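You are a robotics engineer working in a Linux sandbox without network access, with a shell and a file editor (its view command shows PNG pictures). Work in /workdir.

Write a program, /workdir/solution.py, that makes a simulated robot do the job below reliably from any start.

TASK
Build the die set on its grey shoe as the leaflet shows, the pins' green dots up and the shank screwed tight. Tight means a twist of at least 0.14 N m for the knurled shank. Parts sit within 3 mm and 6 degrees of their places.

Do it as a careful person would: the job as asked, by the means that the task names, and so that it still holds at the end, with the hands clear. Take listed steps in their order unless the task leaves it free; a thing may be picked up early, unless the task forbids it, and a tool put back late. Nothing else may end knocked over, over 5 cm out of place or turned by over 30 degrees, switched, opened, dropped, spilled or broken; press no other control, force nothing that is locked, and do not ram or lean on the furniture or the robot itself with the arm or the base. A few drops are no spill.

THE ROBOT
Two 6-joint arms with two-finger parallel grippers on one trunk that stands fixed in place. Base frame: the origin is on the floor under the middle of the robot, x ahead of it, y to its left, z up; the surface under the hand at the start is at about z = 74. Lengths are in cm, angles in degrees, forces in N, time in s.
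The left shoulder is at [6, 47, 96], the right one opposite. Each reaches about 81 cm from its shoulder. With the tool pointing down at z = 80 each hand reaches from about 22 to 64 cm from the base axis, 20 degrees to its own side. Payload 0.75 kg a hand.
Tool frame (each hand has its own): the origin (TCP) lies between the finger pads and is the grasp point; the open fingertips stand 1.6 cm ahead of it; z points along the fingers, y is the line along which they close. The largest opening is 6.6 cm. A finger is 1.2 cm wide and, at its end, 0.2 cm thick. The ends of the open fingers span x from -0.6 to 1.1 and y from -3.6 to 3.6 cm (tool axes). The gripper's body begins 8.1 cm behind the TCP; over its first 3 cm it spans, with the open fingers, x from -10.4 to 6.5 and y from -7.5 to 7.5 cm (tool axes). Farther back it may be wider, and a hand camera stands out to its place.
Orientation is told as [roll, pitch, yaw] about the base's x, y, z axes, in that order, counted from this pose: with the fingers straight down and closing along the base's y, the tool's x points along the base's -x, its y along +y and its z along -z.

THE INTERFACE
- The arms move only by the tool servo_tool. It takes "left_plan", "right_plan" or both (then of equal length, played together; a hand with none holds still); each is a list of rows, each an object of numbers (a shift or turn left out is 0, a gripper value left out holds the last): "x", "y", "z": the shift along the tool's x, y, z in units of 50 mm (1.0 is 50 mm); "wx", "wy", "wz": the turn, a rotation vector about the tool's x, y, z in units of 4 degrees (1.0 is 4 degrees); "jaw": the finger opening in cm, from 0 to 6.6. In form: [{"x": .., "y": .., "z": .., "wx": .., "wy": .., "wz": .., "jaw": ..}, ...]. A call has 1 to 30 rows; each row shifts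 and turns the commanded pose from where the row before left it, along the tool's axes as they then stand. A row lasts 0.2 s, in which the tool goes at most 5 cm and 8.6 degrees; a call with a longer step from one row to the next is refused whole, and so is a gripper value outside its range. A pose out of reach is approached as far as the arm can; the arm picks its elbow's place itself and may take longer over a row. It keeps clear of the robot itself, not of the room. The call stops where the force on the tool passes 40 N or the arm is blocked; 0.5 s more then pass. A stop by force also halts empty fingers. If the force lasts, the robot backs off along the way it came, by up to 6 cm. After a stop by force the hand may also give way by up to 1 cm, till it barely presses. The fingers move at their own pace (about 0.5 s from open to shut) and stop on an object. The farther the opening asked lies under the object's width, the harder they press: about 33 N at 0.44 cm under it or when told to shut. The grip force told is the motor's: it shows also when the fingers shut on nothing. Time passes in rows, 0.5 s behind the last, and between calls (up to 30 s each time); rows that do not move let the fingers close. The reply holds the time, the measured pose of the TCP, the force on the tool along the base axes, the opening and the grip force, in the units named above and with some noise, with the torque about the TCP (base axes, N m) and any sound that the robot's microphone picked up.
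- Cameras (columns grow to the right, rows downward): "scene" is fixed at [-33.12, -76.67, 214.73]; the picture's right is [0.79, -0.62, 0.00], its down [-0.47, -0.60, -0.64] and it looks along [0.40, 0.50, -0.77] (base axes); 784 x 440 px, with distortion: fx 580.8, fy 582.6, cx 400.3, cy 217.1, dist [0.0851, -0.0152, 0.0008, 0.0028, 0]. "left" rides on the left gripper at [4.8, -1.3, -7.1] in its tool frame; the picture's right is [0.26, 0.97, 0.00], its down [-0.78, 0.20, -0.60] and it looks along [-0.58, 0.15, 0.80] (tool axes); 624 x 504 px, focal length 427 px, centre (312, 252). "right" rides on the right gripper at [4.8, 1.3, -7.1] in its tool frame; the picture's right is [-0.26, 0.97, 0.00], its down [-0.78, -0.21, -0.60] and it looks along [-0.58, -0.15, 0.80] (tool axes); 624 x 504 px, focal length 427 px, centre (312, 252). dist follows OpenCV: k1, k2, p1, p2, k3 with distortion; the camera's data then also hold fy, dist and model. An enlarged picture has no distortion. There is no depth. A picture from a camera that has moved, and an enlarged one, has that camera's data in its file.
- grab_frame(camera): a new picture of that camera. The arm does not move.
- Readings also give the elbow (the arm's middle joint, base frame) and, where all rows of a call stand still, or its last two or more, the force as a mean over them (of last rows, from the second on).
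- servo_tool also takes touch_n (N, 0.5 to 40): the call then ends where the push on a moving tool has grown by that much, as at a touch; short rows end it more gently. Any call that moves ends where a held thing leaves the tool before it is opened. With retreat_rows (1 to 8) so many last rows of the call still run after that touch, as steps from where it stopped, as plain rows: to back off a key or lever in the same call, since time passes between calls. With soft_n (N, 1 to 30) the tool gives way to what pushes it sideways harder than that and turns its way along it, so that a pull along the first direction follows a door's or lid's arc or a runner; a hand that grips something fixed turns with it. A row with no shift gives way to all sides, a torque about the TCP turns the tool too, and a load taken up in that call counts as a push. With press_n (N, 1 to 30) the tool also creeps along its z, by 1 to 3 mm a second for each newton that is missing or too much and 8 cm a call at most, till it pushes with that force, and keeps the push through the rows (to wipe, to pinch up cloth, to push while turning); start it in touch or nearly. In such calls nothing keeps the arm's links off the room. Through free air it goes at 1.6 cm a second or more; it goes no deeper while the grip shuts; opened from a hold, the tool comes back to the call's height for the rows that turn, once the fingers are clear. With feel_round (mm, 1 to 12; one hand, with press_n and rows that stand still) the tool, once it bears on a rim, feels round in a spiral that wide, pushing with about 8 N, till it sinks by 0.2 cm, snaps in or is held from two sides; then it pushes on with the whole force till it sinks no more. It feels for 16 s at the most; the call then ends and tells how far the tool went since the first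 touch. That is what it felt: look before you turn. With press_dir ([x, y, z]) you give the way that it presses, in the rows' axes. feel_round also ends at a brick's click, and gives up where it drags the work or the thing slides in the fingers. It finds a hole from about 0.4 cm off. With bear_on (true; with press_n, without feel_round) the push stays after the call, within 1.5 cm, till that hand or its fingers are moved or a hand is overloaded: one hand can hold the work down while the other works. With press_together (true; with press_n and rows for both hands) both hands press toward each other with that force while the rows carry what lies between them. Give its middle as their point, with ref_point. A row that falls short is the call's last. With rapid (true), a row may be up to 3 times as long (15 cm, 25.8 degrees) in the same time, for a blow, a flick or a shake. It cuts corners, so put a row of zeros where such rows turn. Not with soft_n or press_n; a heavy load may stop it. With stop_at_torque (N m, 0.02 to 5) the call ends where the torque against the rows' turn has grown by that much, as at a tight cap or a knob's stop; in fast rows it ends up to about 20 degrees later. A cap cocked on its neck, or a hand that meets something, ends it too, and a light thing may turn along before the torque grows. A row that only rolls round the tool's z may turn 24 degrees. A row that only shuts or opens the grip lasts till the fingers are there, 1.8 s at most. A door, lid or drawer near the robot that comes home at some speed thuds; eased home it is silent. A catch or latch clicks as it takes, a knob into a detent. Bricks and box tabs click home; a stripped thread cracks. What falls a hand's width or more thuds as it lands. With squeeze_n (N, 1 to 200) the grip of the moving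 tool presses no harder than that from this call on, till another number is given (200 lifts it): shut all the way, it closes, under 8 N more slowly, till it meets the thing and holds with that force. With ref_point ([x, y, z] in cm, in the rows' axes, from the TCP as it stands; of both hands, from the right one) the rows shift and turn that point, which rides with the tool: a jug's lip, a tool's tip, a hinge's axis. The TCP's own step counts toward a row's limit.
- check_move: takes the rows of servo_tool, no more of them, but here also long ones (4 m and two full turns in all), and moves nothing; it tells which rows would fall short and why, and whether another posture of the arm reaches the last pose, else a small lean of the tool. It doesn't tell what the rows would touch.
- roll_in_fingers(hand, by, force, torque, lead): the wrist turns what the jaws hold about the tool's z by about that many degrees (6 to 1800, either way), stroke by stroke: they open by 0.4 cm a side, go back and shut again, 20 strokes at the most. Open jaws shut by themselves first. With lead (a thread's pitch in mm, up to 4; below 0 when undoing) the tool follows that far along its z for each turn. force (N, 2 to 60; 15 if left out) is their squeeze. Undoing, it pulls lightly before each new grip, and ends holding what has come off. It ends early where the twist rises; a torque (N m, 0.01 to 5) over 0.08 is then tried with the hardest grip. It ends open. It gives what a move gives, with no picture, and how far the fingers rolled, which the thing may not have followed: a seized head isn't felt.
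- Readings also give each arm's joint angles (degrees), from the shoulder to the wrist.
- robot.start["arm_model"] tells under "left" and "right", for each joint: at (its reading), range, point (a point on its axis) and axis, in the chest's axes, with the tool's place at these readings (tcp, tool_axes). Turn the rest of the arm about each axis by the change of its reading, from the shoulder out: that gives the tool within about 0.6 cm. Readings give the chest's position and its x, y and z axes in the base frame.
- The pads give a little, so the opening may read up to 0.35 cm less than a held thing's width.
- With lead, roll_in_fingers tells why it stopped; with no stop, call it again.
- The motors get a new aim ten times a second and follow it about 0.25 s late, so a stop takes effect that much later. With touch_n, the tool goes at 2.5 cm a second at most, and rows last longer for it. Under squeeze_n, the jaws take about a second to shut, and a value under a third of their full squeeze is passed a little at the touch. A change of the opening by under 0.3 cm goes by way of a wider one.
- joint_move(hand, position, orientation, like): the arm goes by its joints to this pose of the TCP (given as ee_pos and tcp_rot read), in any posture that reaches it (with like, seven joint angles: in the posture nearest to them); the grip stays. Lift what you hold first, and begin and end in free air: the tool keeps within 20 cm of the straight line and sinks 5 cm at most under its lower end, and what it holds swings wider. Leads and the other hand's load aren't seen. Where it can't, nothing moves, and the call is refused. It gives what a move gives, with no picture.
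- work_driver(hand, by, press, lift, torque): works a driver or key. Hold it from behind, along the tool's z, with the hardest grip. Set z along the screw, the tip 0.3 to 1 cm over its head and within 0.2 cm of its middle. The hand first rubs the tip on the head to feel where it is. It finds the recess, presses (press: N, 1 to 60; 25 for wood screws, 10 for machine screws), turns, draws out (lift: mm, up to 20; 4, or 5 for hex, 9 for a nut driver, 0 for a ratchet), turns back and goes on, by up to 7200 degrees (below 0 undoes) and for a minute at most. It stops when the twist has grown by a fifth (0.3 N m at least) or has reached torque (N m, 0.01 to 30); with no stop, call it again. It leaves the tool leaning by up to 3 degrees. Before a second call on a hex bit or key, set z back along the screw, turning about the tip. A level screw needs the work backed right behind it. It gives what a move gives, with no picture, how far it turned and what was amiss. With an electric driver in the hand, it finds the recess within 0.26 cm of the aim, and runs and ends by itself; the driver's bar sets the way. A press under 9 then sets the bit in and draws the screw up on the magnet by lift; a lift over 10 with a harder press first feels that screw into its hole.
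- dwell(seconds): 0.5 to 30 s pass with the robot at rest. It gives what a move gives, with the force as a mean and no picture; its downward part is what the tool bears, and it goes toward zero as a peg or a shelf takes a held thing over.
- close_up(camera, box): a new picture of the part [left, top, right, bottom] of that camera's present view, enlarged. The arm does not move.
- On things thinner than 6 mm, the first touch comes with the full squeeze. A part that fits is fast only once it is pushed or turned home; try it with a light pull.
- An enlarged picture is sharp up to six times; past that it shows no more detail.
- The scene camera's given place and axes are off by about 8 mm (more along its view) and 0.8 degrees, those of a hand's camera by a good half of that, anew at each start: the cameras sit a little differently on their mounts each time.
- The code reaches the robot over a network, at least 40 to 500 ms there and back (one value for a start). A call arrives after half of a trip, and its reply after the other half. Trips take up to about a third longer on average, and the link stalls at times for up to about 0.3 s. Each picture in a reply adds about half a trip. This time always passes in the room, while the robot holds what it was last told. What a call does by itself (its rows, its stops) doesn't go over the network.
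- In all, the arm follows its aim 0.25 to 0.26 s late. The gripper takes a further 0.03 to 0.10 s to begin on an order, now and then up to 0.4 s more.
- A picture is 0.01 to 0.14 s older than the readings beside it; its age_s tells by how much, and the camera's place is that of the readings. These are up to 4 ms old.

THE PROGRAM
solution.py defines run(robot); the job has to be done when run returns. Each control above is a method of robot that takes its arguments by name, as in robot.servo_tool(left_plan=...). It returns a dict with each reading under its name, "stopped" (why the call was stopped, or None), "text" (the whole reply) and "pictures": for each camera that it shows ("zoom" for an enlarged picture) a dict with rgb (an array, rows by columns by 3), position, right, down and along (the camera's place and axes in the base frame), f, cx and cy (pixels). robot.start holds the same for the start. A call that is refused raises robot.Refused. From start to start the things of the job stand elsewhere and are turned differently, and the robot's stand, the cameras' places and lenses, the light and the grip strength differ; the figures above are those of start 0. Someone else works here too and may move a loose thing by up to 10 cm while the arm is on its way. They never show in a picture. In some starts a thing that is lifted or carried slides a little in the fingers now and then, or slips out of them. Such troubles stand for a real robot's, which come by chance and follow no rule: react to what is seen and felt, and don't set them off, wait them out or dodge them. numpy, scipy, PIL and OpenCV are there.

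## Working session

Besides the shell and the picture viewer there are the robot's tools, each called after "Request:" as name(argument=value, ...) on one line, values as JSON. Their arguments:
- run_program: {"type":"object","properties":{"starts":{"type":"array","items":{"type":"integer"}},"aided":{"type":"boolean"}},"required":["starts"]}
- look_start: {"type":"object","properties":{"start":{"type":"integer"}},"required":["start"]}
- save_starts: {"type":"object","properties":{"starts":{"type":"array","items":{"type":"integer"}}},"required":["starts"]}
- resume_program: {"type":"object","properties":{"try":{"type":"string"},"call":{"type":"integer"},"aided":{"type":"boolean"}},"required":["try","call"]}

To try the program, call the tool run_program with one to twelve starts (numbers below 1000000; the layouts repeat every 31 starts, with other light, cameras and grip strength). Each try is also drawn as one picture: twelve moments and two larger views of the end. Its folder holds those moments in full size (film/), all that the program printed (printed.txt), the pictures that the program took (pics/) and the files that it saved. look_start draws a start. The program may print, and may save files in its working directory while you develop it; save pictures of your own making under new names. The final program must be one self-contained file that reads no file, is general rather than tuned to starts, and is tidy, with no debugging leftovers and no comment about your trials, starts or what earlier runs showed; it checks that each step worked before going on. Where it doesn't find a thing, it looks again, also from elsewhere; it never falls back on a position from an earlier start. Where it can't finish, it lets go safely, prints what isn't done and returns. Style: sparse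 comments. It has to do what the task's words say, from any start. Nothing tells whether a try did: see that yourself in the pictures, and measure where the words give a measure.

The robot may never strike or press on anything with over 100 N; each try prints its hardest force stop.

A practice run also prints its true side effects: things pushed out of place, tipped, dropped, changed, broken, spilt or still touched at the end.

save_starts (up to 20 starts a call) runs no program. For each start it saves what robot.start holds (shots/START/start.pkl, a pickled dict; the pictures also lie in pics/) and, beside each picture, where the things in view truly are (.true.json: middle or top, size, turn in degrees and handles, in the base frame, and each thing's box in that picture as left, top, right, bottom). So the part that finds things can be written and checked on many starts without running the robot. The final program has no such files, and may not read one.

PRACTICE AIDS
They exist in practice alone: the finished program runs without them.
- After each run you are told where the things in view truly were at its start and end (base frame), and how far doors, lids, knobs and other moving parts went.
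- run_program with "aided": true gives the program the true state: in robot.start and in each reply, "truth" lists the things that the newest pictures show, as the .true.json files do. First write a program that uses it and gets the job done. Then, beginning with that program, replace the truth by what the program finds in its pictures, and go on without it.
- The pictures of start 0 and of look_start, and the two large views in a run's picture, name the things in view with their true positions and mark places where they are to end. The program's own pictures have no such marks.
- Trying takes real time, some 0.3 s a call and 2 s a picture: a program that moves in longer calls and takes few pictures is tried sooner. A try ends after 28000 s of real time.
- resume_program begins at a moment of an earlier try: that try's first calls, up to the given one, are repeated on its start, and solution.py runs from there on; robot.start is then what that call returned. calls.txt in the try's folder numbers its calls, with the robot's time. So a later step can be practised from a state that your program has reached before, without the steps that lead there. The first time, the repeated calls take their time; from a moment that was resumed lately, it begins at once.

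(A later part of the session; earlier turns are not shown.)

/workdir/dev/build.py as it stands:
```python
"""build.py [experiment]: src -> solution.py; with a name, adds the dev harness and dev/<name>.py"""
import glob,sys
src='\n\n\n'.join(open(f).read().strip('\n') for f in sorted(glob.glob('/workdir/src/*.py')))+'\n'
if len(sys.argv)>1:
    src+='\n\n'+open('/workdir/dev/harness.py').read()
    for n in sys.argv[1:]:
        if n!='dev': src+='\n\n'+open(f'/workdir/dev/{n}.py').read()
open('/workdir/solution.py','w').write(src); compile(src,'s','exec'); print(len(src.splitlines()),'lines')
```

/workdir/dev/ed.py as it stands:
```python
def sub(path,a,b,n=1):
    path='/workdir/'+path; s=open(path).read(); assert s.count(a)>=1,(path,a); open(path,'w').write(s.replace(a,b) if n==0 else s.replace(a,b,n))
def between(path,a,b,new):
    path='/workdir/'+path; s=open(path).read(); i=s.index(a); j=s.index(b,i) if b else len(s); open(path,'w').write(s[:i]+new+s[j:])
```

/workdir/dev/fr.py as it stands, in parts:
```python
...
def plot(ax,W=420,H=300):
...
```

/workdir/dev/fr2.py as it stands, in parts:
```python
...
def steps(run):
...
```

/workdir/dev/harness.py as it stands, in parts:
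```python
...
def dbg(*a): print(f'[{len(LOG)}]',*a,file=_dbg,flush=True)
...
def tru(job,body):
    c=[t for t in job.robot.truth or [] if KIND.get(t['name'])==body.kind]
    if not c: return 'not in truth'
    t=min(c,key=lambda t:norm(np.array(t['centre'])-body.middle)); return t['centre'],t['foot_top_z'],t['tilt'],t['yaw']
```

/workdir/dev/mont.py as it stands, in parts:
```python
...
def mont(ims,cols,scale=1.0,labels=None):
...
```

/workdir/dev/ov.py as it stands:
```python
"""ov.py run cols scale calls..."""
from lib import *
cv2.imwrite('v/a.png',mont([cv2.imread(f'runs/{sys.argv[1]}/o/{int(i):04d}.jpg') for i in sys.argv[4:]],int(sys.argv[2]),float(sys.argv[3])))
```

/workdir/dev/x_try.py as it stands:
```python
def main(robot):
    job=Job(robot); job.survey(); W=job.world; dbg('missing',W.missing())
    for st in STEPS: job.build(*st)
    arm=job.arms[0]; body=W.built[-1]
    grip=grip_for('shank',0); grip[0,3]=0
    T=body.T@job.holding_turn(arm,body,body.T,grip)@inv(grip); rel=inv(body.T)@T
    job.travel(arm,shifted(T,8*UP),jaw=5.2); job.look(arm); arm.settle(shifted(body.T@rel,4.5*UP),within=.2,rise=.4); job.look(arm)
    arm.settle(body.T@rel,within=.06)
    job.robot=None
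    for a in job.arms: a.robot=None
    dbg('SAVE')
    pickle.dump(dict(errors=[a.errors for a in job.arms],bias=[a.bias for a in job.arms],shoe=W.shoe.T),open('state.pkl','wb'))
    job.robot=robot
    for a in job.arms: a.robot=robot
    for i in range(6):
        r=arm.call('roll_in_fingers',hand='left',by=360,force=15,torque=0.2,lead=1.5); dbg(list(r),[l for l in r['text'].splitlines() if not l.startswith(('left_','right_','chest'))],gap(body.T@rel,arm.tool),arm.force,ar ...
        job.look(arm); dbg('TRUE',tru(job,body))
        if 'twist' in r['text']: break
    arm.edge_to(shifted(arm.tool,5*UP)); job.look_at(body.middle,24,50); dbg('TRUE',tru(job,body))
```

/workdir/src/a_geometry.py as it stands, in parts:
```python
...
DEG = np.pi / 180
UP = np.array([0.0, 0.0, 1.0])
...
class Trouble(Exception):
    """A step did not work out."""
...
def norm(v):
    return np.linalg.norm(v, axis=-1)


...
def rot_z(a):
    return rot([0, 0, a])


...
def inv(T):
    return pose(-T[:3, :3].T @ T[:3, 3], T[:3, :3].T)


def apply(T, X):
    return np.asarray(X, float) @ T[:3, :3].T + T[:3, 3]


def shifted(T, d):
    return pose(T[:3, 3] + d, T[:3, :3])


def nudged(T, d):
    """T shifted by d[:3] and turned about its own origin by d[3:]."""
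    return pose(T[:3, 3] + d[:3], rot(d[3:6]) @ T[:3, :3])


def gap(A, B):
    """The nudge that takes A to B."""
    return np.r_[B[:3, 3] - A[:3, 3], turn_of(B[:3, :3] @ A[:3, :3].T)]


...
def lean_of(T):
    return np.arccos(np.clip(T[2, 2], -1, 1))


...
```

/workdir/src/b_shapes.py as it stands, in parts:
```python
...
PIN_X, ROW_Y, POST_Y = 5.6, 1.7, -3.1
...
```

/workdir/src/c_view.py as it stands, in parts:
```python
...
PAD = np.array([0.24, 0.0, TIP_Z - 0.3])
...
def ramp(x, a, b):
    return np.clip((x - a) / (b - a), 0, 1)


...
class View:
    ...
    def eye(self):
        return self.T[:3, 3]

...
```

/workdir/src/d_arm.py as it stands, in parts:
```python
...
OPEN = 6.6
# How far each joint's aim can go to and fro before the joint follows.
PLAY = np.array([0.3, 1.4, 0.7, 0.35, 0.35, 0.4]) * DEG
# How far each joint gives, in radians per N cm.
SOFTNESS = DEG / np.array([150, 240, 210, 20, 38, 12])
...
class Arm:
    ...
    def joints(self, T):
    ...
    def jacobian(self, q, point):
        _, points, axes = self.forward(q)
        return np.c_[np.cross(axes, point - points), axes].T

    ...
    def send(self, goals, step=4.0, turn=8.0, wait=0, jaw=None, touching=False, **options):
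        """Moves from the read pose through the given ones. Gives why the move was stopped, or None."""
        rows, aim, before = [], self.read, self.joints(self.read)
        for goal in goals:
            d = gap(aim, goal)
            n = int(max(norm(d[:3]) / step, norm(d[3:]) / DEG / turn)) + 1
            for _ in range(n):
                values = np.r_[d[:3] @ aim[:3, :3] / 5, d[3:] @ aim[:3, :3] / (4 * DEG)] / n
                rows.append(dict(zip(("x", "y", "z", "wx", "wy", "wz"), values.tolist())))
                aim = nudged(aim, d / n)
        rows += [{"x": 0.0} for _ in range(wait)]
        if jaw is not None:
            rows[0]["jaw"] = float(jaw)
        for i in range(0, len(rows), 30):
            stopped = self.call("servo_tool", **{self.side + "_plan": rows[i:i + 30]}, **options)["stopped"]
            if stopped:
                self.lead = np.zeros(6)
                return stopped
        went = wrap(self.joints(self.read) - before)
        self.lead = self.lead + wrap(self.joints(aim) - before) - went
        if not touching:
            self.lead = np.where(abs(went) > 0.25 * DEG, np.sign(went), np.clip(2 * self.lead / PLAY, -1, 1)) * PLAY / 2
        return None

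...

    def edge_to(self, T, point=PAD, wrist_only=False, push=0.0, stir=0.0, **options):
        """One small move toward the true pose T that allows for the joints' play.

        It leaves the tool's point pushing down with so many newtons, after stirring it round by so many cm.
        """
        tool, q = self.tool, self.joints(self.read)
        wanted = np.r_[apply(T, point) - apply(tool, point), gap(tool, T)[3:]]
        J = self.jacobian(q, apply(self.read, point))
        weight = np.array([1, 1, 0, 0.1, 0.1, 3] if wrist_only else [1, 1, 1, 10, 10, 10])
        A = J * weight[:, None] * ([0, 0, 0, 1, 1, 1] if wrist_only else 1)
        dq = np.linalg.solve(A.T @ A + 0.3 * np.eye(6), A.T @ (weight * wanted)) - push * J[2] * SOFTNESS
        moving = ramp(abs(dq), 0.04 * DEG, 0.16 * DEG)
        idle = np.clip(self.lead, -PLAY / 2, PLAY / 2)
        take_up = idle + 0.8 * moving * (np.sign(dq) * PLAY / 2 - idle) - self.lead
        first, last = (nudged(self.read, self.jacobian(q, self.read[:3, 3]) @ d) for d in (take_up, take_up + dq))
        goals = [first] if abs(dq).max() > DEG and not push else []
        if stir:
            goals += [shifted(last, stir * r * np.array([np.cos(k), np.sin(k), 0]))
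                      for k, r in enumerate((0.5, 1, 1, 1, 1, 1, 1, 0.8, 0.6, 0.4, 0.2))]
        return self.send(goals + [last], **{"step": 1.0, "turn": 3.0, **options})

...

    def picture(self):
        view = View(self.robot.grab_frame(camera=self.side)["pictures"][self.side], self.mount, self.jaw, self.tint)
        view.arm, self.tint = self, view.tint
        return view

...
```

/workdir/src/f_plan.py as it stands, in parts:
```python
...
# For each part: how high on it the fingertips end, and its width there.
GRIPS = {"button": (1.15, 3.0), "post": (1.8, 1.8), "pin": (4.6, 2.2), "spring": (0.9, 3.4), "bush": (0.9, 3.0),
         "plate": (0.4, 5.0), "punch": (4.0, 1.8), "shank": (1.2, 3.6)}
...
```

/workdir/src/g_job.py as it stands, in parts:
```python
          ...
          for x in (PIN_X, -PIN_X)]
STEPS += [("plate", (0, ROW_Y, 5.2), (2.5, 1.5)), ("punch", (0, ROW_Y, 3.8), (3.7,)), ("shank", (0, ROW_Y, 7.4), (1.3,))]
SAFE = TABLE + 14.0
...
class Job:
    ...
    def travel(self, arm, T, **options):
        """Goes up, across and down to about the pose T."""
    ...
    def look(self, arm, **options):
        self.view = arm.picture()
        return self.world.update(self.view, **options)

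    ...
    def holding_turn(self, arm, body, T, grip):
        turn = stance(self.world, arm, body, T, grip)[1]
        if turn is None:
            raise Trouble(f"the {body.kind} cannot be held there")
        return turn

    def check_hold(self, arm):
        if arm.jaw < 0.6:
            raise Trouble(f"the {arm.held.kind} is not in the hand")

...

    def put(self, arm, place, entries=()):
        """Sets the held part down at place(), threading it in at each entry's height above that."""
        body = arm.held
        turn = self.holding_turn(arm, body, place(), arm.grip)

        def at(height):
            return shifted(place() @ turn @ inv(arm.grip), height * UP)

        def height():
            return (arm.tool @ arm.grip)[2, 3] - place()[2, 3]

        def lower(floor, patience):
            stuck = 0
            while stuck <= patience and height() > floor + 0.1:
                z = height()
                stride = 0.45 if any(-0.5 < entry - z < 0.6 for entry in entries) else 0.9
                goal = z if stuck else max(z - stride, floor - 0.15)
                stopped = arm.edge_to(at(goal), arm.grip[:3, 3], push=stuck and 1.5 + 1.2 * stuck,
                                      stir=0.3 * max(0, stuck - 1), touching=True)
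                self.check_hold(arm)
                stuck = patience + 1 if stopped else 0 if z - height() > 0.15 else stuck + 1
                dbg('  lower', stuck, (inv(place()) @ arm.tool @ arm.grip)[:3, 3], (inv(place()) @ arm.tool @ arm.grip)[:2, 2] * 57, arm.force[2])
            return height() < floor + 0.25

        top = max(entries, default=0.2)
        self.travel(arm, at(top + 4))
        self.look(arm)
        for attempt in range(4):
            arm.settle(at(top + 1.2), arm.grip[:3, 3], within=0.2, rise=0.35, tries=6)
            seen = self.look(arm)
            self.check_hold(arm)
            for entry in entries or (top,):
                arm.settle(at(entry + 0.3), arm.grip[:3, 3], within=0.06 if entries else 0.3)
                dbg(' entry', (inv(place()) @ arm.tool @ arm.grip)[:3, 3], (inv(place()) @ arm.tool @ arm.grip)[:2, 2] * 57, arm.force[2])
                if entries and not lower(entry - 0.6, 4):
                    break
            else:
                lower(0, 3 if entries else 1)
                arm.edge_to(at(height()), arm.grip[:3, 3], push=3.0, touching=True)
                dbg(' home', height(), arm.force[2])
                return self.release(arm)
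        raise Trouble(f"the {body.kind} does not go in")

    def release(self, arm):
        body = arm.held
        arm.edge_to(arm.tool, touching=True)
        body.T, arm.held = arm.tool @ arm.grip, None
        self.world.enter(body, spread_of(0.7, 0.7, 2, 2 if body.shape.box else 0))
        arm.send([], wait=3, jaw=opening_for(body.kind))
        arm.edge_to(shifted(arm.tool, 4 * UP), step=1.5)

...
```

```bash
cd /workdir && dev/d | grep -v ' PIC ' | cut -c1-900
```

```text
[22] missing ['spring']
[22] ===== button left 0 [29.53 0.03] [41.52 15.05 75.6] True
[44] entry [-0.04 0.03 1.18] [-0.05 0.09] 1.3
[45] lower 0 [0.07 0.18 0.94] [-0.31 -0.21] 3.9
[46] lower 1 [0.07 0.18 0.92] [-0.31 -0.21] 8.0
[47] lower 0 [-0.05 -0.08 0.64] [0.3 0.05] 2.9
[48] lower 0 [-0.02 -0.06 0.24] [0.09 0.11] 3.7
[49] lower 0 [0.03 -0. 0.09] [0.02 0.03] 5.1
[50] home 0.06738840084547348 10.3
[55] TRUE ([41.8, 15.5, 76.6], [75.6, 77.6], 0, -57.0)
[55] ===== post left 16 [30.04 -11.95] [36.76 15.06 75.4] True
[78] entry [0.03 -0.06 1.38] [0.18 -0.22] 1.4
[79] lower 0 [0.04 -0.04 0.98] [0.15 -0.02] 4.1
[80] lower 1 [0.14 0.1 0.93] [-0.3 -0.25] 11.2
[81] lower 0 [-0.05 -0.04 0.75] [0.02 0.14] 2.3
[82] lower 0 [-0.09 -0.06 0.49] [0.23 0.05] 2.9
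[83] lower 0 [-0.03 -0.1 0.06] [0.03 0.14] 7.5
[84] home 0.05241248976561508 11.9
[89] TRUE ([37.0, 15.5, 77.1], [75.4, 78.7], 0, -68.0)
[89] ===== pin left 4 [58.68 19.71] [41.55 9.45 74.5] True
[119] entry [0.02 0.07 2.41] [-0.34 -0.06] 0.4
[120] lower 0 [0. 0.09 2.1] [-0.13 -0.01] 0.8
[121] lower 0 [-0.01 0.01 1.76] [0.03 0.11] 1.4
[122] lower 0 [-0.03 -0.01 1.39] [0.11 0.18] 0.9
[123] lower 0 [-0.05 -0. 0.49] [0.24 0.17] 1.7
[124] lower 0 [-0.03 0.02 0.03] [0.24 0.17] 6.0
[125] home 0.024034716229877517 13.6
[130] TRUE ([41.8, 9.9, 78.1], [74.5, 81.7], 0, 148.0)
[130] ===== pin left 0 [28.62 22.31] [41.55 20.65 74.5] True
[146] entry [0.04 -0.04 2.32] [-0.05 -0.11] 0.7
[147] lower 0 [-0.03 -0.15 1.98] [0.21 0.19] 4.7
[148] lower 1 [0.07 0.03 1.95] [-0.04 -0.24] 8.4
[149] lower 2 [-0.02 -0.07 1.96] [0.01 0.11] 6.3
[150] lower 3 [0.06 0.06 1.92] [-0.05 0.03] 11.2
[151] lower 4 [0.17 0.23 1.86] [-0.38 -0.48] 10.5
[152] lower 0 [-0.11 -0.12 1.69] [0.22 0.19] 14.3
[153] lower 1 [-0.05 -0.05 1.67] [0.14 0.12] 9.0
[154] lower 2 [-0.04 -0.03 1.67] [0.08 0.05] 11.1
[155] lower 3 [0.07 0.15 1.63] [0.01 -0.03] 13.7
[156] lower 4 [0.17 0.24 1.59] [-0.32 -0.4] 10.2
[157] lower 0 [-0.03 -0.01 1.42] [0.15 -0.02] 12.3
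[158] lower 1 [0.03 0.06 1.4] [-0.12 -0.04] 7.3
[159] lower 2 [0.04 0.07 1.4] [-0.19 -0.11] 7.2
[160] lower 3 [0.02 0.07 1.39] [0.08 -0.09] 11.0
[161] lower 4 [0.19 0.31 1.29] [-0.3 -0.68] 11.4
[162] home 1.3227702212739985 8.2
[167] TRUE ([46.6, 21.4, 75.1], [73.7, 76.5], 90, -178.0)
[167] ===== spring left 0 [28.89 11.62] [41.54 9.47 76.5] True
[186] entry [0.01 -0.04 5.5] [0.42 -0.23] 1.4
[187] lower 0 [0.17 0.04 5.17] [-0. -0.33] 2.3
[188] lower 1 [0.23 0.14 5.08] [-0.38 -0.49] 8.8
[189] lower 2 [0.1 0.09 5.04] [-0.14 -0.31] 9.5
[190] lower 0 [-0.24 -0.22 3.89] [0.83 0.71] 2.2
[191] lower 0 [0.03 0.05 3.09] [0.04 0.1] 2.0
[192] lower 0 [-0.06 -0.03 2.32] [-0.04 0.04] 2.7
[193] lower 0 [-0.08 -0.05 1.37] [0.27 0.29] 2.4
[194] lower 0 [-0.01 0.04 0.47] [0.12 0.17] 3.0
[195] lower 0 [0.01 0.04 -0.07] [0.12 0.17] 3.9
[196] home -0.09183791988901646 9.5
[201] TRUE ([41.8, 9.9, 77.6], [76.5, 78.7], 0, -7.0)
[201] ===== spring left 0 [44.06 33.85] [41.5 20.65 76.5] True
[223] entry [-0.07 0.01 5.45] [-0.16 -0.29] 0.7
[224] lower 0 [-0. 0.12 5.15] [-0.1 -0.07] 1.6
[225] lower 0 [0.11 0.26 4.96] [-0.29 -0.44] 2.4
[226] lower 0 [0.09 0.24 4.71] [-0.29 -0.43] 3.2
[227] lower 0 [-0.01 0.09 4.53] [-0.16 -0.28] 3.7
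[228] lower 0 [0.03 0.13 3.8] [-0.1 -0.2] 1.8
[229] lower 0 [0.11 0.26 3.21] [-0.3 -0.43] 2.9
[230] lower 0 [0.15 0.25 2.52] [-0.23 -0.35] 2.9
[231] lower 0 [0.25 0.2 1.88] [-0.24 -0.34] 4.3
[232] lower 0 [0.33 0.09 1.22] [-0.51 -0.36] 1.7
[233] lower 0 [0.16 0.07 0.53] [-0.45 -0.28] 4.0
[234] lower 0 [0.11 0.13 0.07] [-0.51 -0.35] 3.5
[235] home -0.012682117266663795 5.8
[240] TRUE ([41.8, 21.1, 77.6], [76.5, 78.7], 0, 109.0)
[240] ===== bush left 0 [54.64 33.98] [41.53 9.47 78.7] True
[260] entry [0.03 0. 3.26] [0.07 -0.02] 0.7
[261] lower 0 [0.2 0.16 3.04] [-0.35 -0.6] 7.5
[262] lower 1 [0.15 0.13 3.04] [-0.39 -0.39] 8.7
[263] lower 2 [0.03 0.05 3.02] [-0.06 -0.] 7.9
[264] lower 0 [-0.2 -0.16 1.75] [0.5 0.57] 0.1
[265] lower 0 [-0.01 0.02 0.92] [-0.06 0.01] 1.9
[266] lower 0 [0.02 0.03 0.09] [-0.14 -0.05] 3.8
[267] home 0.010299407998019205 11.5
[272] TRUE ([41.8, 9.9, 79.7], [78.7, 80.7], 0, 133.0)
[272] ===== bush left 0 [22.3 21.34] [41.49 20.66 78.7] True
[291] entry [0.01 0.03 3.31] [-0.01 0.03] 0.7
[292] lower 0 [0.15 0.24 3.01] [-0.28 -0.26] 1.8
[293] lower 0 [0.1 0.17 2.72] [-0.34 -0.34] 1.5
[294] lower 0 [0.06 0.1 2.4] [-0.28 -0.26] 2.7
[295] lower 0 [0.04 0.16 2.] [-0.27 -0.4] 2.6
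[296] lower 0 [0.09 0.21 1.18] [-0.28 -0.4] 2.4
[297] lower 0 [0.02 0.12 0.29] [-0.21 -0.32] 3.3
[298] lower 0 [0.01 0.11 0.11] [-0.15 -0.25] 6.9
[299] lower 1 [0.01 0.12 0.11] [-0.15 -0.25] 8.2
[300] lower 2 [0.01 0.11 0.1] [-0.08 -0.17] 9.9
[301] home 0.09904729197083384 9.6
[306] TRUE ([41.9, 21.1, 79.7], [78.7, 80.7], 0, 157.0)
[306] ===== plate left 0 [51.27 17.44] [41.53 15.09 79.2] True
[327] entry [-0.01 0.03 2.83] [-0.04 -0.07] 1.2
[328] lower 0 [0.07 0.04 2.28] [-0.05 -0.16] 1.3
[329] lower 0 [0.04 -0.01 1.8] [0.16 0.13] 0.6
[329] entry [0.04 -0.01 1.8] [0.16 0.13] 0.6
[330] lower 0 [0.07 0.01 1.41] [0.15 0.03] 0.6
[331] lower 0 [0.05 0.06 0.97] [-0.25 -0.05] 1.1
[332] lower 0 [-0.01 -0.01 0.58] [-0.05 0.14] 1.3
[333] lower 0 [0.05 0.03 0.04] [-0.05 0.15] 2.8
[334] home -0.03349138854672162 6.3
[339] TRUE ([41.7, 15.6, 80.4], [79.3, 81.6], 0, -90.0)
[339] ===== punch left 12 [46.35 -1.27] [41.5 15.08 77.8] True
[368] entry [-0.01 -0.04 3.93] [-0.01 0.14] 2.3
[369] lower 0 [-0.04 -0.08 3.61] [0.2 0.22] 3.5
[370] lower 0 [-0.03 -0.03 3.26] [0.01 -0.] 2.9
[371] lower 1 [-0.03 0.01 3.12] [0.01 -0.] 3.2
[372] lower 0 [0.02 0.03 2.76] [0.08 -0.06] 3.5
[373] lower 0 [-0.02 -0.01 1.94] [0.06 0.08] 2.9
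[374] lower 0 [-0.03 -0.01 1.11] [0.2 0.1] 2.9
[375] lower 0 [-0.04 -0.02 0.23] [0.2 0.1] 2.6
[376] lower 1 [-0.01 0.02 0.2] [0.13 0.02] 9.5
[377] lower 2 [-0.02 0.03 0.19] [0.21 -0.04] 9.2
[378] lower 3 [-0.08 -0.05 0.18] [0.34 0.38] 11.2
[379] lower 4 [-0.04 0.02 0.14] [0.35 -0.17] 11.6
[380] home 0.14297057819501902 7.4
[385] TRUE ([41.7, 15.6, 80.4], [77.9, 82.8], 0, 13.0)
[385] ===== shank right 0 [40.89 -12.63] [39. 0. 74.] False
[405] entry [-0.03 0.07 0.63] [0.28 -0.05] 1.7
[406] lower 0 [0.15 0.09 0.11] [-0.13 -0.08] 7.3
[407] lower 1 [0.14 0.1 0.11] [-0.13 -0.08] -0.9
[408] lower 2 [0.14 0.08 0.11] [-0.12 -0.07] 6.8
[409] home 0.08851076494619292 11.3
[413] TRUE ([39.4, 0.5, 76.4], [74.0, 78.9], 0, -54.0)
[413] ===== shank left 0 [39.13 0.07] [41.5 15.12 81.4] True
[437] entry [-0.01 -0.05 1.54] [0.13 -0.09] 0.6
[438] lower 0 [0.13 -0.02 1.2] [-0.27 -0.26] 2.5
[439] lower 0 [0.07 -0.07 0.71] [0.05 0.11] 1.2
[440] lower 0 [0.13 0.01 0.39] [-0.14 -0.25] 2.7
[441] lower 1 [0.14 0.06 0.3] [-0.21 -0.32] 7.6
[442] lower 2 [0.14 0.07 0.29] [-0.2 -0.33] 8.0
[443] lower 0 [-0.12 -0.21 -0.03] [0.39 0.34] 10.4
[444] home -0.03142652516784494 15.1
[449] TRUE ([41.6, 15.6, 83.8], [81.3, 86.2], 0, -45.0)
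[464] SAVE
[465] ['stopped', 'text', 'clock', 'left_ee_pos', 'left_tcp_rot', 'left_wrist_force', 'left_mean force', 'left_torque', 'left_gripper_width', 'left_finger_force', 'left_joint angles', 'left_elbow', 'right_ee_pos', 'right_tcp_rot', 'right_wrist_force', 'right_mean force', 'right_torque', 'right_gripper_width', 'right_finger_force', 'right_joint angles', 'right_elbow', 'chest position', 'chest axes', 'fingers rolled', 'strokes', 'truth', 'pictures'] ['clock: 722.3', 'fingers rolled: 360.0', 'strokes: 5'] [0.33 -0.23 -0.93 -0. -0.01 -0.45] [-1.9 2.2 0.5] 6.59
[466] TRUE ([42.1, 15.4, 83.7], [81.2, 86.1], 0, -46.0)
[467] ['stopped', 'text', 'clock', 'left_ee_pos', 'left_tcp_rot', 'left_wrist_force', 'left_mean force', 'left_torque', 'left_gripper_width', 'left_finger_force', 'left_joint angles', 'left_elbow', 'right_ee_pos', 'right_tcp_rot', 'right_wrist_force', 'right_mean force', 'right_torque', 'right_gripper_width', 'right_finger_force', 'right_joint angles', 'right_elbow', 'chest position', 'chest axes', 'fingers rolled', 'strokes', 'truth', 'pictures'] ['clock: 790.6', 'fingers rolled: 310.0', 'strokes: 5'] [0.6 -0.34 -1.48 0.01 -0. -2.59] [-3.2 2.5 1.2] 6.55
[468] TRUE ([42.7, 15.3, 83.5], [81.1, 86.0], 0, 8.0)
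[469] ['stopped', 'text', 'clock', 'left_ee_pos', 'left_tcp_rot', 'left_wrist_force', 'left_mean force', 'left_torque', 'left_gripper_width', 'left_finger_force', 'left_joint angles', 'left_elbow', 'right_ee_pos', 'right_tcp_rot', 'right_wrist_force', 'right_mean force', 'right_torque', 'right_gripper_width', 'right_finger_force', 'right_joint angles', 'right_elbow', 'chest position', 'chest axes', 'fingers rolled', 'strokes', 'truth', 'pictures'] ['clock: 860.2', 'fingers rolled: 73.0', 'strokes: 3'] [0.72 -0.07 -1.51 0.01 0.01 -2.54] [-3.1 2. 1.1] 6.59
[470] TRUE ([43.0, 15.3, 83.5], [81.1, 86.0], 0, -61.0)
[471] ['stopped', 'text', 'clock', 'left_ee_pos', 'left_tcp_rot', 'left_wrist_force', 'left_mean force', 'left_torque', 'left_gripper_width', 'left_finger_force', 'left_joint angles', 'left_elbow', 'right_ee_pos', 'right_tcp_rot', 'right_wrist_force', 'right_mean force', 'right_torque', 'right_gripper_width', 'right_finger_force', 'right_joint angles', 'right_elbow', 'chest position', 'chest axes', 'fingers rolled', 'strokes', 'truth', 'pictures'] ['clock: 935.9', 'fingers rolled: 360.0', 'strokes: 3'] [1.48 -0.8 -1.76 0. 0.02 -2.49] [-2.4 3. 0.7] 6.59
[472] TRUE ([42.9, 15.3, 83.4], [80.9, 85.8], 0, -56.0)
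[473] STOPPED the twist at the wrist rose to the torque asked for
[473] ['stopped', 'text', 'clock', 'left_ee_pos', 'left_tcp_rot', 'left_wrist_force', 'left_mean force', 'left_torque', 'left_gripper_width', 'left_finger_force', 'left_joint angles', 'left_elbow', 'right_ee_pos', 'right_tcp_rot', 'right_wrist_force', 'right_mean force', 'right_torque', 'right_gripper_width', 'right_finger_force', 'right_joint angles', 'right_elbow', 'chest position', 'chest axes', 'fingers rolled', 'strokes', 'truth', 'pictures'] ['clock: 987.2', 'fingers rolled: 29.0', 'strokes: 2', 'stopped: the twist at the wrist rose to the torque asked for'] [2.08 -0.69 -3.52 0.02 0. -1.31] [-2.8 3.3 -0.8] 6.59
[474] TRUE ([44.3, 15.6, 82.6], [79.8, 85.5], 10, -68.0)
[477] TRUE ([44.3, 15.6, 82.6], [79.8, 85.5], 10, -68.0)
```

```bash
cd /workdir && dev/d | grep ' PIC ' | awk -F'[][]' '$2>128 && $2<170' | cut -c1-200; cat > dev/fr3.py <<'EOF'
from fr2 import *
ax=[]; SS=[steps(r) for r in sys.argv[1:]]
for j in range(6):
    X=[];Y=[]
    for S in SS:
        e=0; last=0
        for r in S:
            c,w=r[1+j],r[7+j]
            if abs(r[1:7]).max()>4 or r[33]>5: e=0; last=np.sign(w) if abs(w)>1 and r[33]<5 and abs(r[1:7]).max()<12 else 0; continue
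            if last: X.append(last*(e+c)); Y.append(last*w)
            e+=c-w
            if abs(w)>.25: e=0; last=np.sign(w)
    X,Y=np.array(X),np.array(Y); k=(abs(X)<(2.5 if j==1 else 1.5))&(abs(Y)<1.5); ax.append((X[k],Y[k],f'j{j}'))
cv2.imwrite('v/b.png',mont(plot(ax),3,1))
EOF
python3 dev/fr3.py 010_start62 010_start63 011_start47 016_start47; python3 dev/ov.py 016_start47 3 .55 $(ls runs/016_start47/o | sed 's/.jpg//' | awk '$1>131 && $1<170')
```

```text
[130] PIC left 0.3s shoe:0.83/0.95 plate:0.84/0.90 punch:0.78/0.91 pin:0.67/0.90 button:0.92/0.95 | absent []
[132] PIC left 0.4s shoe:0.89/0.95 plate:0.80/1.00 punch:0.79/0.82 pin:0.54/0.82 pin:0.65/0.79 post:0.92/0.81 button:0.72/0.78 | absent []
[134] PIC left 0.7s shoe:0.95/0.98 plate:0.81/0.98 punch:0.80/0.71 pin:0.62/0.87 pin:0.71/0.90 post:0.93/0.83 button:0.67/0.74 | absent []
[139] PIC left 0.7s shoe:0.87/0.98 bush:0.90/0.96 punch:0.81/0.90 pin:0.77/0.95 pin:0.73/0.91 post:0.93/0.82 button:0.76/0.82 | absent []
[141] PIC left 0.2s shoe:0.78/0.93 plate:0.82/0.84 pin:0.63/0.97 pin:0.80/0.98 post:0.92/0.98 button:0.88/0.91 | absent []
[144] PIC left 0.2s shoe:0.63/0.96 plate:0.77/0.87 pin:0.64/0.91 post:0.92/0.94 button:0.83/0.84 | absent []
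[167] PIC left 0.3s shoe:0.77/0.77 plate:0.61/0.45 spring:0.93/0.99 bush:0.83/0.92 post:0.93/0.82 button:0.81/0.77 | absent [('pin', 0.06)]
[169] PIC left 0.4s shoe:0.92/0.99 holder:0.91/1.00 spring:0.78/0.90 shank:0.86/0.96 punch:0.83/0.86 post:0.94/0.81 button:0.68/0.76 | absent []
```

View /workdir/v/a.png

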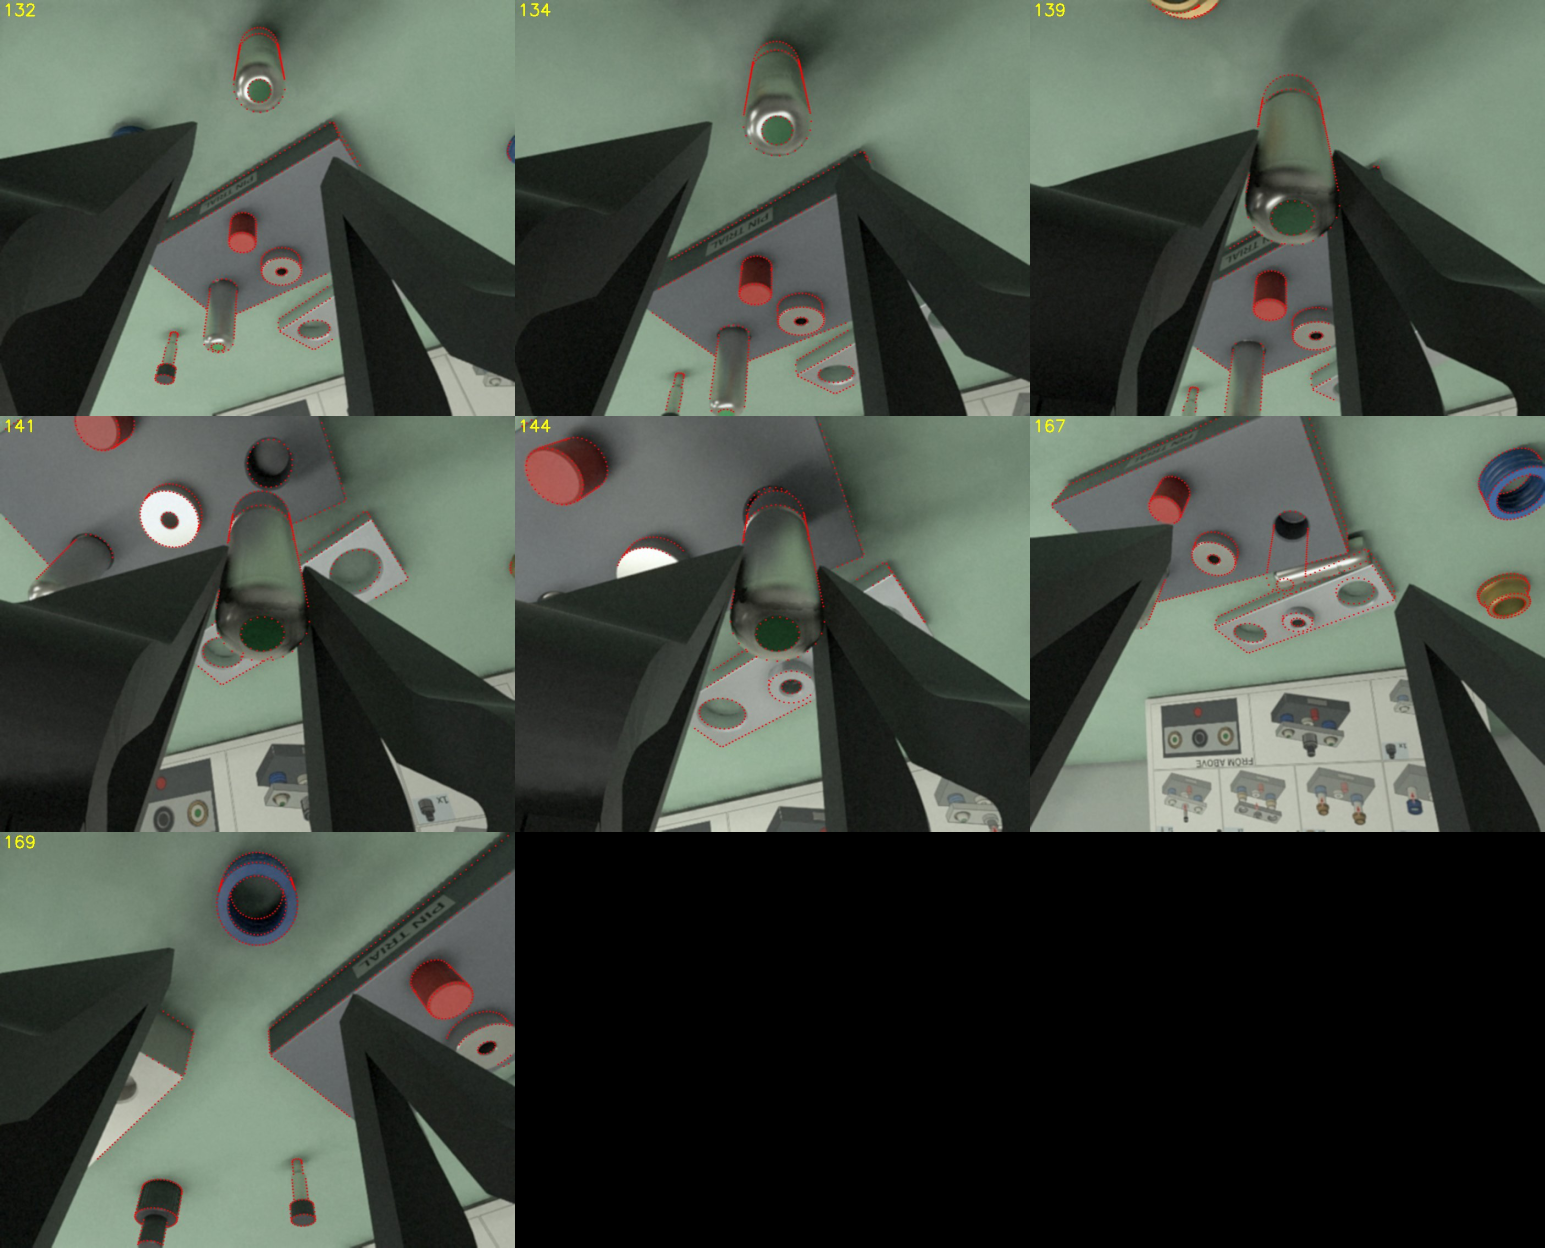

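View /workdir/v/b.png

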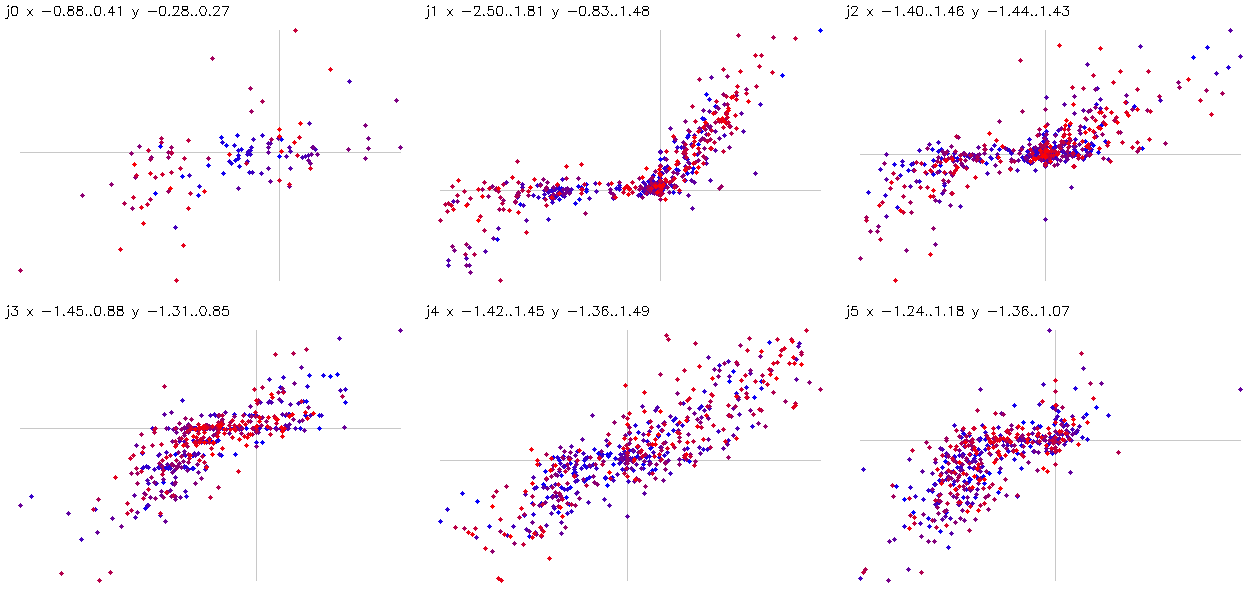

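```bash
cd /workdir/dev && python3 - <<'EOF'
from ed import *
p='src/d_arm.py'
between(p,"# How far each joint's aim","# How far each joint gives",'''# How far each joint's aim leads it when it has just moved, and how far at the most before it moves.
LEAD = np.array([0.17, 0.85, 0.33, 0.15, 0.1, 0.17]) * DEG
STICK = np.array([0.4, 1.1, 0.6, 0.6, 0.5, 0.6]) * DEG
WHOLE_ARM, WRIST, SHOULDER = [1] * 6, [0, 0, 0, 1, 1, 1], [0, 1, 0, 0, 0, 0]
''')
sub(p,'self.lead = np.where(abs(went) > 0.25 * DEG, np.sign(went), np.clip(2 * self.lead / PLAY, -1, 1)) * PLAY / 2','self.lead = np.where(abs(went) > 0.25 * DEG, np.sign(went) * LEAD, np.clip(self.lead, -STICK, STICK))')
between(p,'    def edge_to(','    def picture(','''    def edge_to(self, T, point=PAD, using=WHOLE_ARM, push=0.0, stir=0.0, touching=False, step=1.0):
        """One small move toward the true pose T that allows for the joints' friction.

        It leaves the tool's point pushing down with so many newtons, after stirring it round by so many cm.
        """
        tool, q = self.tool, self.joints(self.read)
        wanted = np.r_[apply(T, point) - apply(tool, point), gap(tool, T)[3:]]
        J = self.jacobian(q, apply(self.read, point))
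        weight = np.array([1, 1, 0, 0.1, 0.1, 3] if using is WRIST else
                          [0, 0, 1, 0, 0, 0] if using is SHOULDER else [1, 1, 1, 10, 10, 10])
        A = J * weight[:, None] * using
        dq = np.linalg.solve(A.T @ A + 0.3 * np.eye(6), A.T @ (weight * wanted)) - push * J[2] * SOFTNESS
        moving = ramp(abs(dq), 0.04 * DEG, 0.16 * DEG)
        take_up = moving * np.sign(dq) * LEAD - self.lead
        if not touching:
            take_up[(moving > 0.5) & (abs(dq) < 0.45 * DEG) & (take_up * dq < 0)] = 0
        first, last = (nudged(self.read, self.jacobian(q, self.read[:3, 3]) @ d) for d in (take_up, take_up + dq))
        goals = [first] if abs(take_up[1]) > 0.5 * DEG and not push else []
        if stir:
            goals += [shifted(last, stir * r * np.array([np.cos(k), np.sin(k), 0]))
                      for k, r in enumerate((0.5, 1, 1, 1, 1, 1, 1, 0.8, 0.6, 0.4, 0.2))]
        return self.send(goals + [last], step=step, turn=3.0, touching=touching)

    def swoop(self, point):
        """How the tool's point moves as the shoulder alone lowers it by a cm."""
        v = self.jacobian(self.joints(self.read), apply(self.read, point))[:3, 1]
        return v / -v[2]

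    def settle(self, T, point=PAD, within=0.06, rise=0.15, tries=12):
        """Closes in on the true pose T till the tool's point is that near to it sideways and in height."""
        for attempt in range(tries):
            tool, ease = self.tool, 1 + 0.07 * attempt
            high = (apply(tool, point) - apply(T, point))[2]
            level = abs(high) < rise * ease
            goal = shifted(T, -self.swoop(point) * (high if level else np.clip(high, 0, rise / 2)))
            miss = norm((apply(goal, point) - apply(tool, point))[:2])
            square = norm(gap(tool, T)[3:]) < max(0.7, 5 * within) * DEG * ease
            if level and square and miss < within * ease:
                return True
            if self.edge_to(goal, point, WRIST if level and square and miss < 0.18 else WHOLE_ARM):
                break
        return False

''')
sub('src/f_plan.py','"pin": (4.6, 2.2)','"pin": (2.9, 2.2)')
p='src/g_job.py'
sub(p,'("punch", (0, ROW_Y, 3.8), (3.7,)), ("shank", (0, ROW_Y, 7.4), (1.3,))','("punch", (0, ROW_Y, 3.85), (3.7,)), ("shank", (0, ROW_Y, 7.3), (1.5,))')
sub(p,'("plate", (0, ROW_Y, 5.2), (2.5, 1.5))','("plate", (0, ROW_Y, 5.25), (2.45, 1.45))')
between(p,'    def put(','    def release(','''    def put(self, arm, place, entries=()):
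        """Sets the held part down at place(), threading it in at each entry's height above that."""
        body = arm.held
        turn = self.holding_turn(arm, body, place(), arm.grip)

        def at(height):
            return shifted(place() @ turn @ inv(arm.grip), height * UP)

        def height():
            return (arm.tool @ arm.grip)[2, 3] - place()[2, 3]

        def sink(to, **options):
            stopped = arm.edge_to(at(to), arm.grip[:3, 3], touching=True, **options)
            self.check_hold(arm)
            dbg('  sink', options.get('push'), options.get('stir'), (inv(place()) @ arm.tool @ arm.grip)[:3, 3], (inv(place()) @ arm.tool @ arm.grip)[:2, 2] * 57, arm.force[2])
            return not stopped

        def lower(floor, patience):
            stuck = 0
            while stuck <= patience and height() > floor + 0.15:
                z = height()
                stride = 0.45 if any(0 < entry - z < 0.6 for entry in entries) else 0.9
                if not sink(z if stuck else max(z - stride, floor - 0.1), push=stuck and 1.5 + stuck, stir=0.3 * (stuck > 1)):
                    break
                stuck = 0 if z - height() > 0.15 else stuck + 1

        def thread_in(entry, aside):
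            foot = arm.grip[:3, 3]
            arm.settle(shifted(at(entry - 0.05), aside - 0.35 * arm.swoop(foot)), foot, within=0.05)
            dbg(' entry', (inv(place()) @ arm.tool @ arm.grip)[:3, 3], (inv(place()) @ arm.tool @ arm.grip)[:2, 2] * 57, arm.force[2])
            return any(sink(entry - 0.3, using=SHOULDER, push=push) and height() < entry - 0.2 for push in (0, 1.5, 3))

        top = max(entries, default=0.0)
        self.travel(arm, at(top + 4))
        self.look(arm)
        for attempt in range(8):
            arm.settle(at(top + 1.1), arm.grip[:3, 3], within=0.2, rise=0.35, tries=6)
            seen = self.look(arm)
            self.check_hold(arm)
            aside = rot_z(2.4 * attempt) @ [0.09 * (attempt > 1), 0, 0]
            if all(thread_in(entry, aside) for entry in entries):
                lower(0, 3 if entries else 1)
                sink(height(), push=2.0)
                self.look(arm)
                dbg(' home', attempt, height(), lean_of(body.T) / DEG, arm.force[2], tru(self, body))
                if height() < max(0.3, min(entries, default=0) - 0.8) and lean_of(body.T) < 6 * DEG:
                    return self.release(arm)
            for z in np.arange(height() + 0.4, top + 0.6, 0.5):
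                arm.edge_to(at(z), arm.grip[:3, 3])
        raise Trouble(f"the {body.kind} does not go in")

''')
between('dev/x_try.py','    job.robot=None',None,'''    dbg('SAVE')
    job.robot=job.view=None
    for a in job.arms: a.robot=None
    import copyreg
    def flat(o): return dict(o.__dict__)
    pickle.dump(dict(arms=[flat(a) for a in job.arms],P=W.P,leaflet=W.leaflet.T,loose=[(b.kind,b.T,b.slot) for b in W.loose],built=[(b.kind,b.seat) for b in W.built]),open('state.pkl','wb'))
''')
EOF
cd ..; python3 dev/build.py x_try
```

```text
1341 lines
```

Request:
run_program(starts=[47,35], aided=true)

```text
start 47: the program ran to its end; ended at 599 s after 435 calls; force stops 0; side effects: none; picture: runs/017_start47/film.png
truly, at the start (base frame, cm): passed pin middle [58.9, 20.1, 77.6], turned 167.0 degrees; die spring middle [29.2, 12.1, 75.1], turned -21.0 degrees; guide bush middle [22.6, 21.8, 75.0], turned -163.0 degrees; passed pin middle [28.8, 22.6, 77.6], turned 164.0 degrees; die spring middle [44.3, 34.3, 75.1], turned 129.0 degrees; guide bush middle [54.9, 34.4, 75.0], turned 172.0 degrees; die button middle [29.8, 0.5, 78.1], turned -87.0 degrees; stop post middle [30.4, -11.5, 78.6], turned -87.0 degrees; top plate middle [51.4, 17.9, 75.1], turned -77.0 degrees; round punch middle [46.6, -0.8, 76.4], turned 1.0 degrees; knurled shank middle [41.2, -12.2, 76.4], turned -64.0 degrees; punch holder middle [30.1, -5.5, 76.0], turned -87.0 degrees; die shoe middle [40.1, 15.5, 75.2], turned -90.0 degrees; leaflet middle [73.6, 11.0, 87.3], turned -92.0 degrees
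truly, at the end (base frame, cm): passed pin middle [41.8, 9.9, 78.1], turned 148.0 degrees; die spring middle [41.8, 9.8, 77.6], turned -10.0 degrees; guide bush middle [41.9, 21.1, 79.7], turned 157.0 degrees; passed pin middle [41.8, 21.1, 78.1], turned 174.0 degrees; die spring middle [41.9, 21.0, 77.6], turned 109.0 degrees; guide bush middle [41.9, 9.8, 79.7], turned 133.0 degrees; stop post middle [37.0, 15.5, 77.1], turned -69.0 degrees; top plate middle [41.9, 15.4, 80.4], turned -90.0 degrees; knurled shank middle [41.9, 15.4, 83.8], turned -34.0 degrees; die shoe middle [40.1, 15.5, 75.2], turned -90.0 degrees; punch holder middle [30.0, -5.4, 76.0], turned -88.0 degrees; leaflet middle [73.6, 11.0, 87.3], turned -92.0 degrees; spool carton middle [30.6, -45.5, 75.6], turned -87.0 degrees; card box left inner wall middle [36.6, -57.6, 74.1], turned to 0.0 degrees (shut 90.0, open 0.0); card box left wall top middle [36.6, -61.0, 74.1], turned to 0.0 degrees (shut 90.0, open 0.0); card box left front ear middle [26.9, -65.0, 74.1], turned to 0.0 degrees (shut 90.0, open 0.0)
truly, parts that move: card box left inner wall turns from 90 (shut) to 0 (open) degrees: 0 at the start, 0 to 0 on the way, 0 at the end; card box left back ear turns from 90 (shut) to 0 (open) degrees: 0 at the start, 0 to 0 on the way, 0 at the end; card box left outer wall turns from 90 (shut) to 0 (open) degrees: 0 at the start, 0 to 0 on the way, 0 at the end; card box left wall top turns from 90 (shut) to 0 (open) degrees: 0 at the start, 0 to 0 on the way, 0 at the end; card box left front ear turns from 90 (shut) to 0 (open) degrees: 0 at the start, 0 to 0 on the way, 0 at the end

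start 35: the program ran to its end; ended at 153 s after 111 calls; force stops 1, the hardest at 40 N; side effects: ds pin1 is still touched; picture: runs/017_start35/film.png
truly, at the start (base frame, cm): passed pin middle [57.9, 39.5, 77.6], turned 177.0 degrees; die spring middle [39.2, 30.2, 75.1], turned -52.0 degrees; guide bush middle [32.4, 4.4, 75.0], turned 52.0 degrees; passed pin middle [61.1, 10.8, 77.6], turned 174.0 degrees; die spring middle [62.5, 17.8, 75.1], turned 146.0 degrees; guide bush middle [50.9, 22.9, 75.0], turned -180.0 degrees; die button middle [39.9, -8.8, 78.1], turned -96.0 degrees; stop post middle [38.6, -20.7, 78.6], turned -96.0 degrees; top plate middle [60.7, -22.3, 75.1], turned -176.0 degrees; round punch middle [45.8, -14.0, 76.4], turned -177.0 degrees; knurled shank middle [34.9, 20.2, 76.4], turned -177.0 degrees; punch holder middle [39.3, -14.8, 76.0], turned -96.0 degrees; die shoe middle [45.1, 10.5, 75.2], turned -90.0 degrees
truly, at the end (base frame, cm): die spring middle [39.2, 30.2, 75.1], turned -52.0 degrees; guide bush middle [32.4, 4.4, 75.0], turned 52.0 degrees; passed pin middle [60.7, 11.2, 82.0], turned 174.0 degrees; die spring middle [62.5, 17.8, 75.1], turned 146.0 degrees; guide bush middle [50.9, 22.9, 75.0], turned -180.0 degrees; die button middle [46.8, 10.5, 76.6], turned -83.0 degrees; stop post middle [42.0, 10.5, 77.1], turned -82.0 degrees; top plate middle [60.7, -22.3, 75.1], turned -176.0 degrees; round punch middle [45.8, -14.0, 76.4], turned -177.0 degrees; knurled shank middle [34.9, 20.2, 76.4], turned -177.0 degrees; leaflet middle [78.5, 7.2, 87.3], turned -85.0 degrees; die shoe middle [45.1, 10.5, 75.2], turned -90.0 degrees; spool carton middle [35.6, -50.5, 75.6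], turned -87.0 degrees; punch holder middle [39.2, -14.8, 76.0], turned -96.0 degrees; card box left inner wall middle [41.6, -62.6, 74.1], turned to 0.0 degrees (shut 90.0, open 0.0); card box left front ear middle [31.9, -70.0, 74.1], turned to 0.0 degrees (shut 90.0, open 0.0)
truly, parts that move: card box left inner wall turns from 90 (shut) to 0 (open) degrees: 0 at the start, 0 to 0 on the way, 0 at the end; card box left wall top turns from 90 (shut) to 0 (open) degrees: 0 at the start, 0 to 0 on the way, 0 at the end; card box left outer wall turns from 90 (shut) to 0 (open) degrees: 0 at the start, 0 to 0 on the way, 0 at the end; card box left front ear turns from 90 (shut) to 0 (open) degrees: 0 at the start, 0 to 0 on the way, 0 at the end
CRASH ^^^^^^^^^^^^^^^^^^^^^^^^^^^^^^^^^^^^^^^^^^^^^
  File "solution.py", line 1224, in put
    self.travel(arm, at(top + 4))
    ~~~~~~~~~~~^^^^^^^^^^^^^^^^^^
  File "solution.py", line 1095, in travel
    raise Trouble("the arm was stopped on its way")
<run_path>.Trouble: the arm was stopped on its way
```

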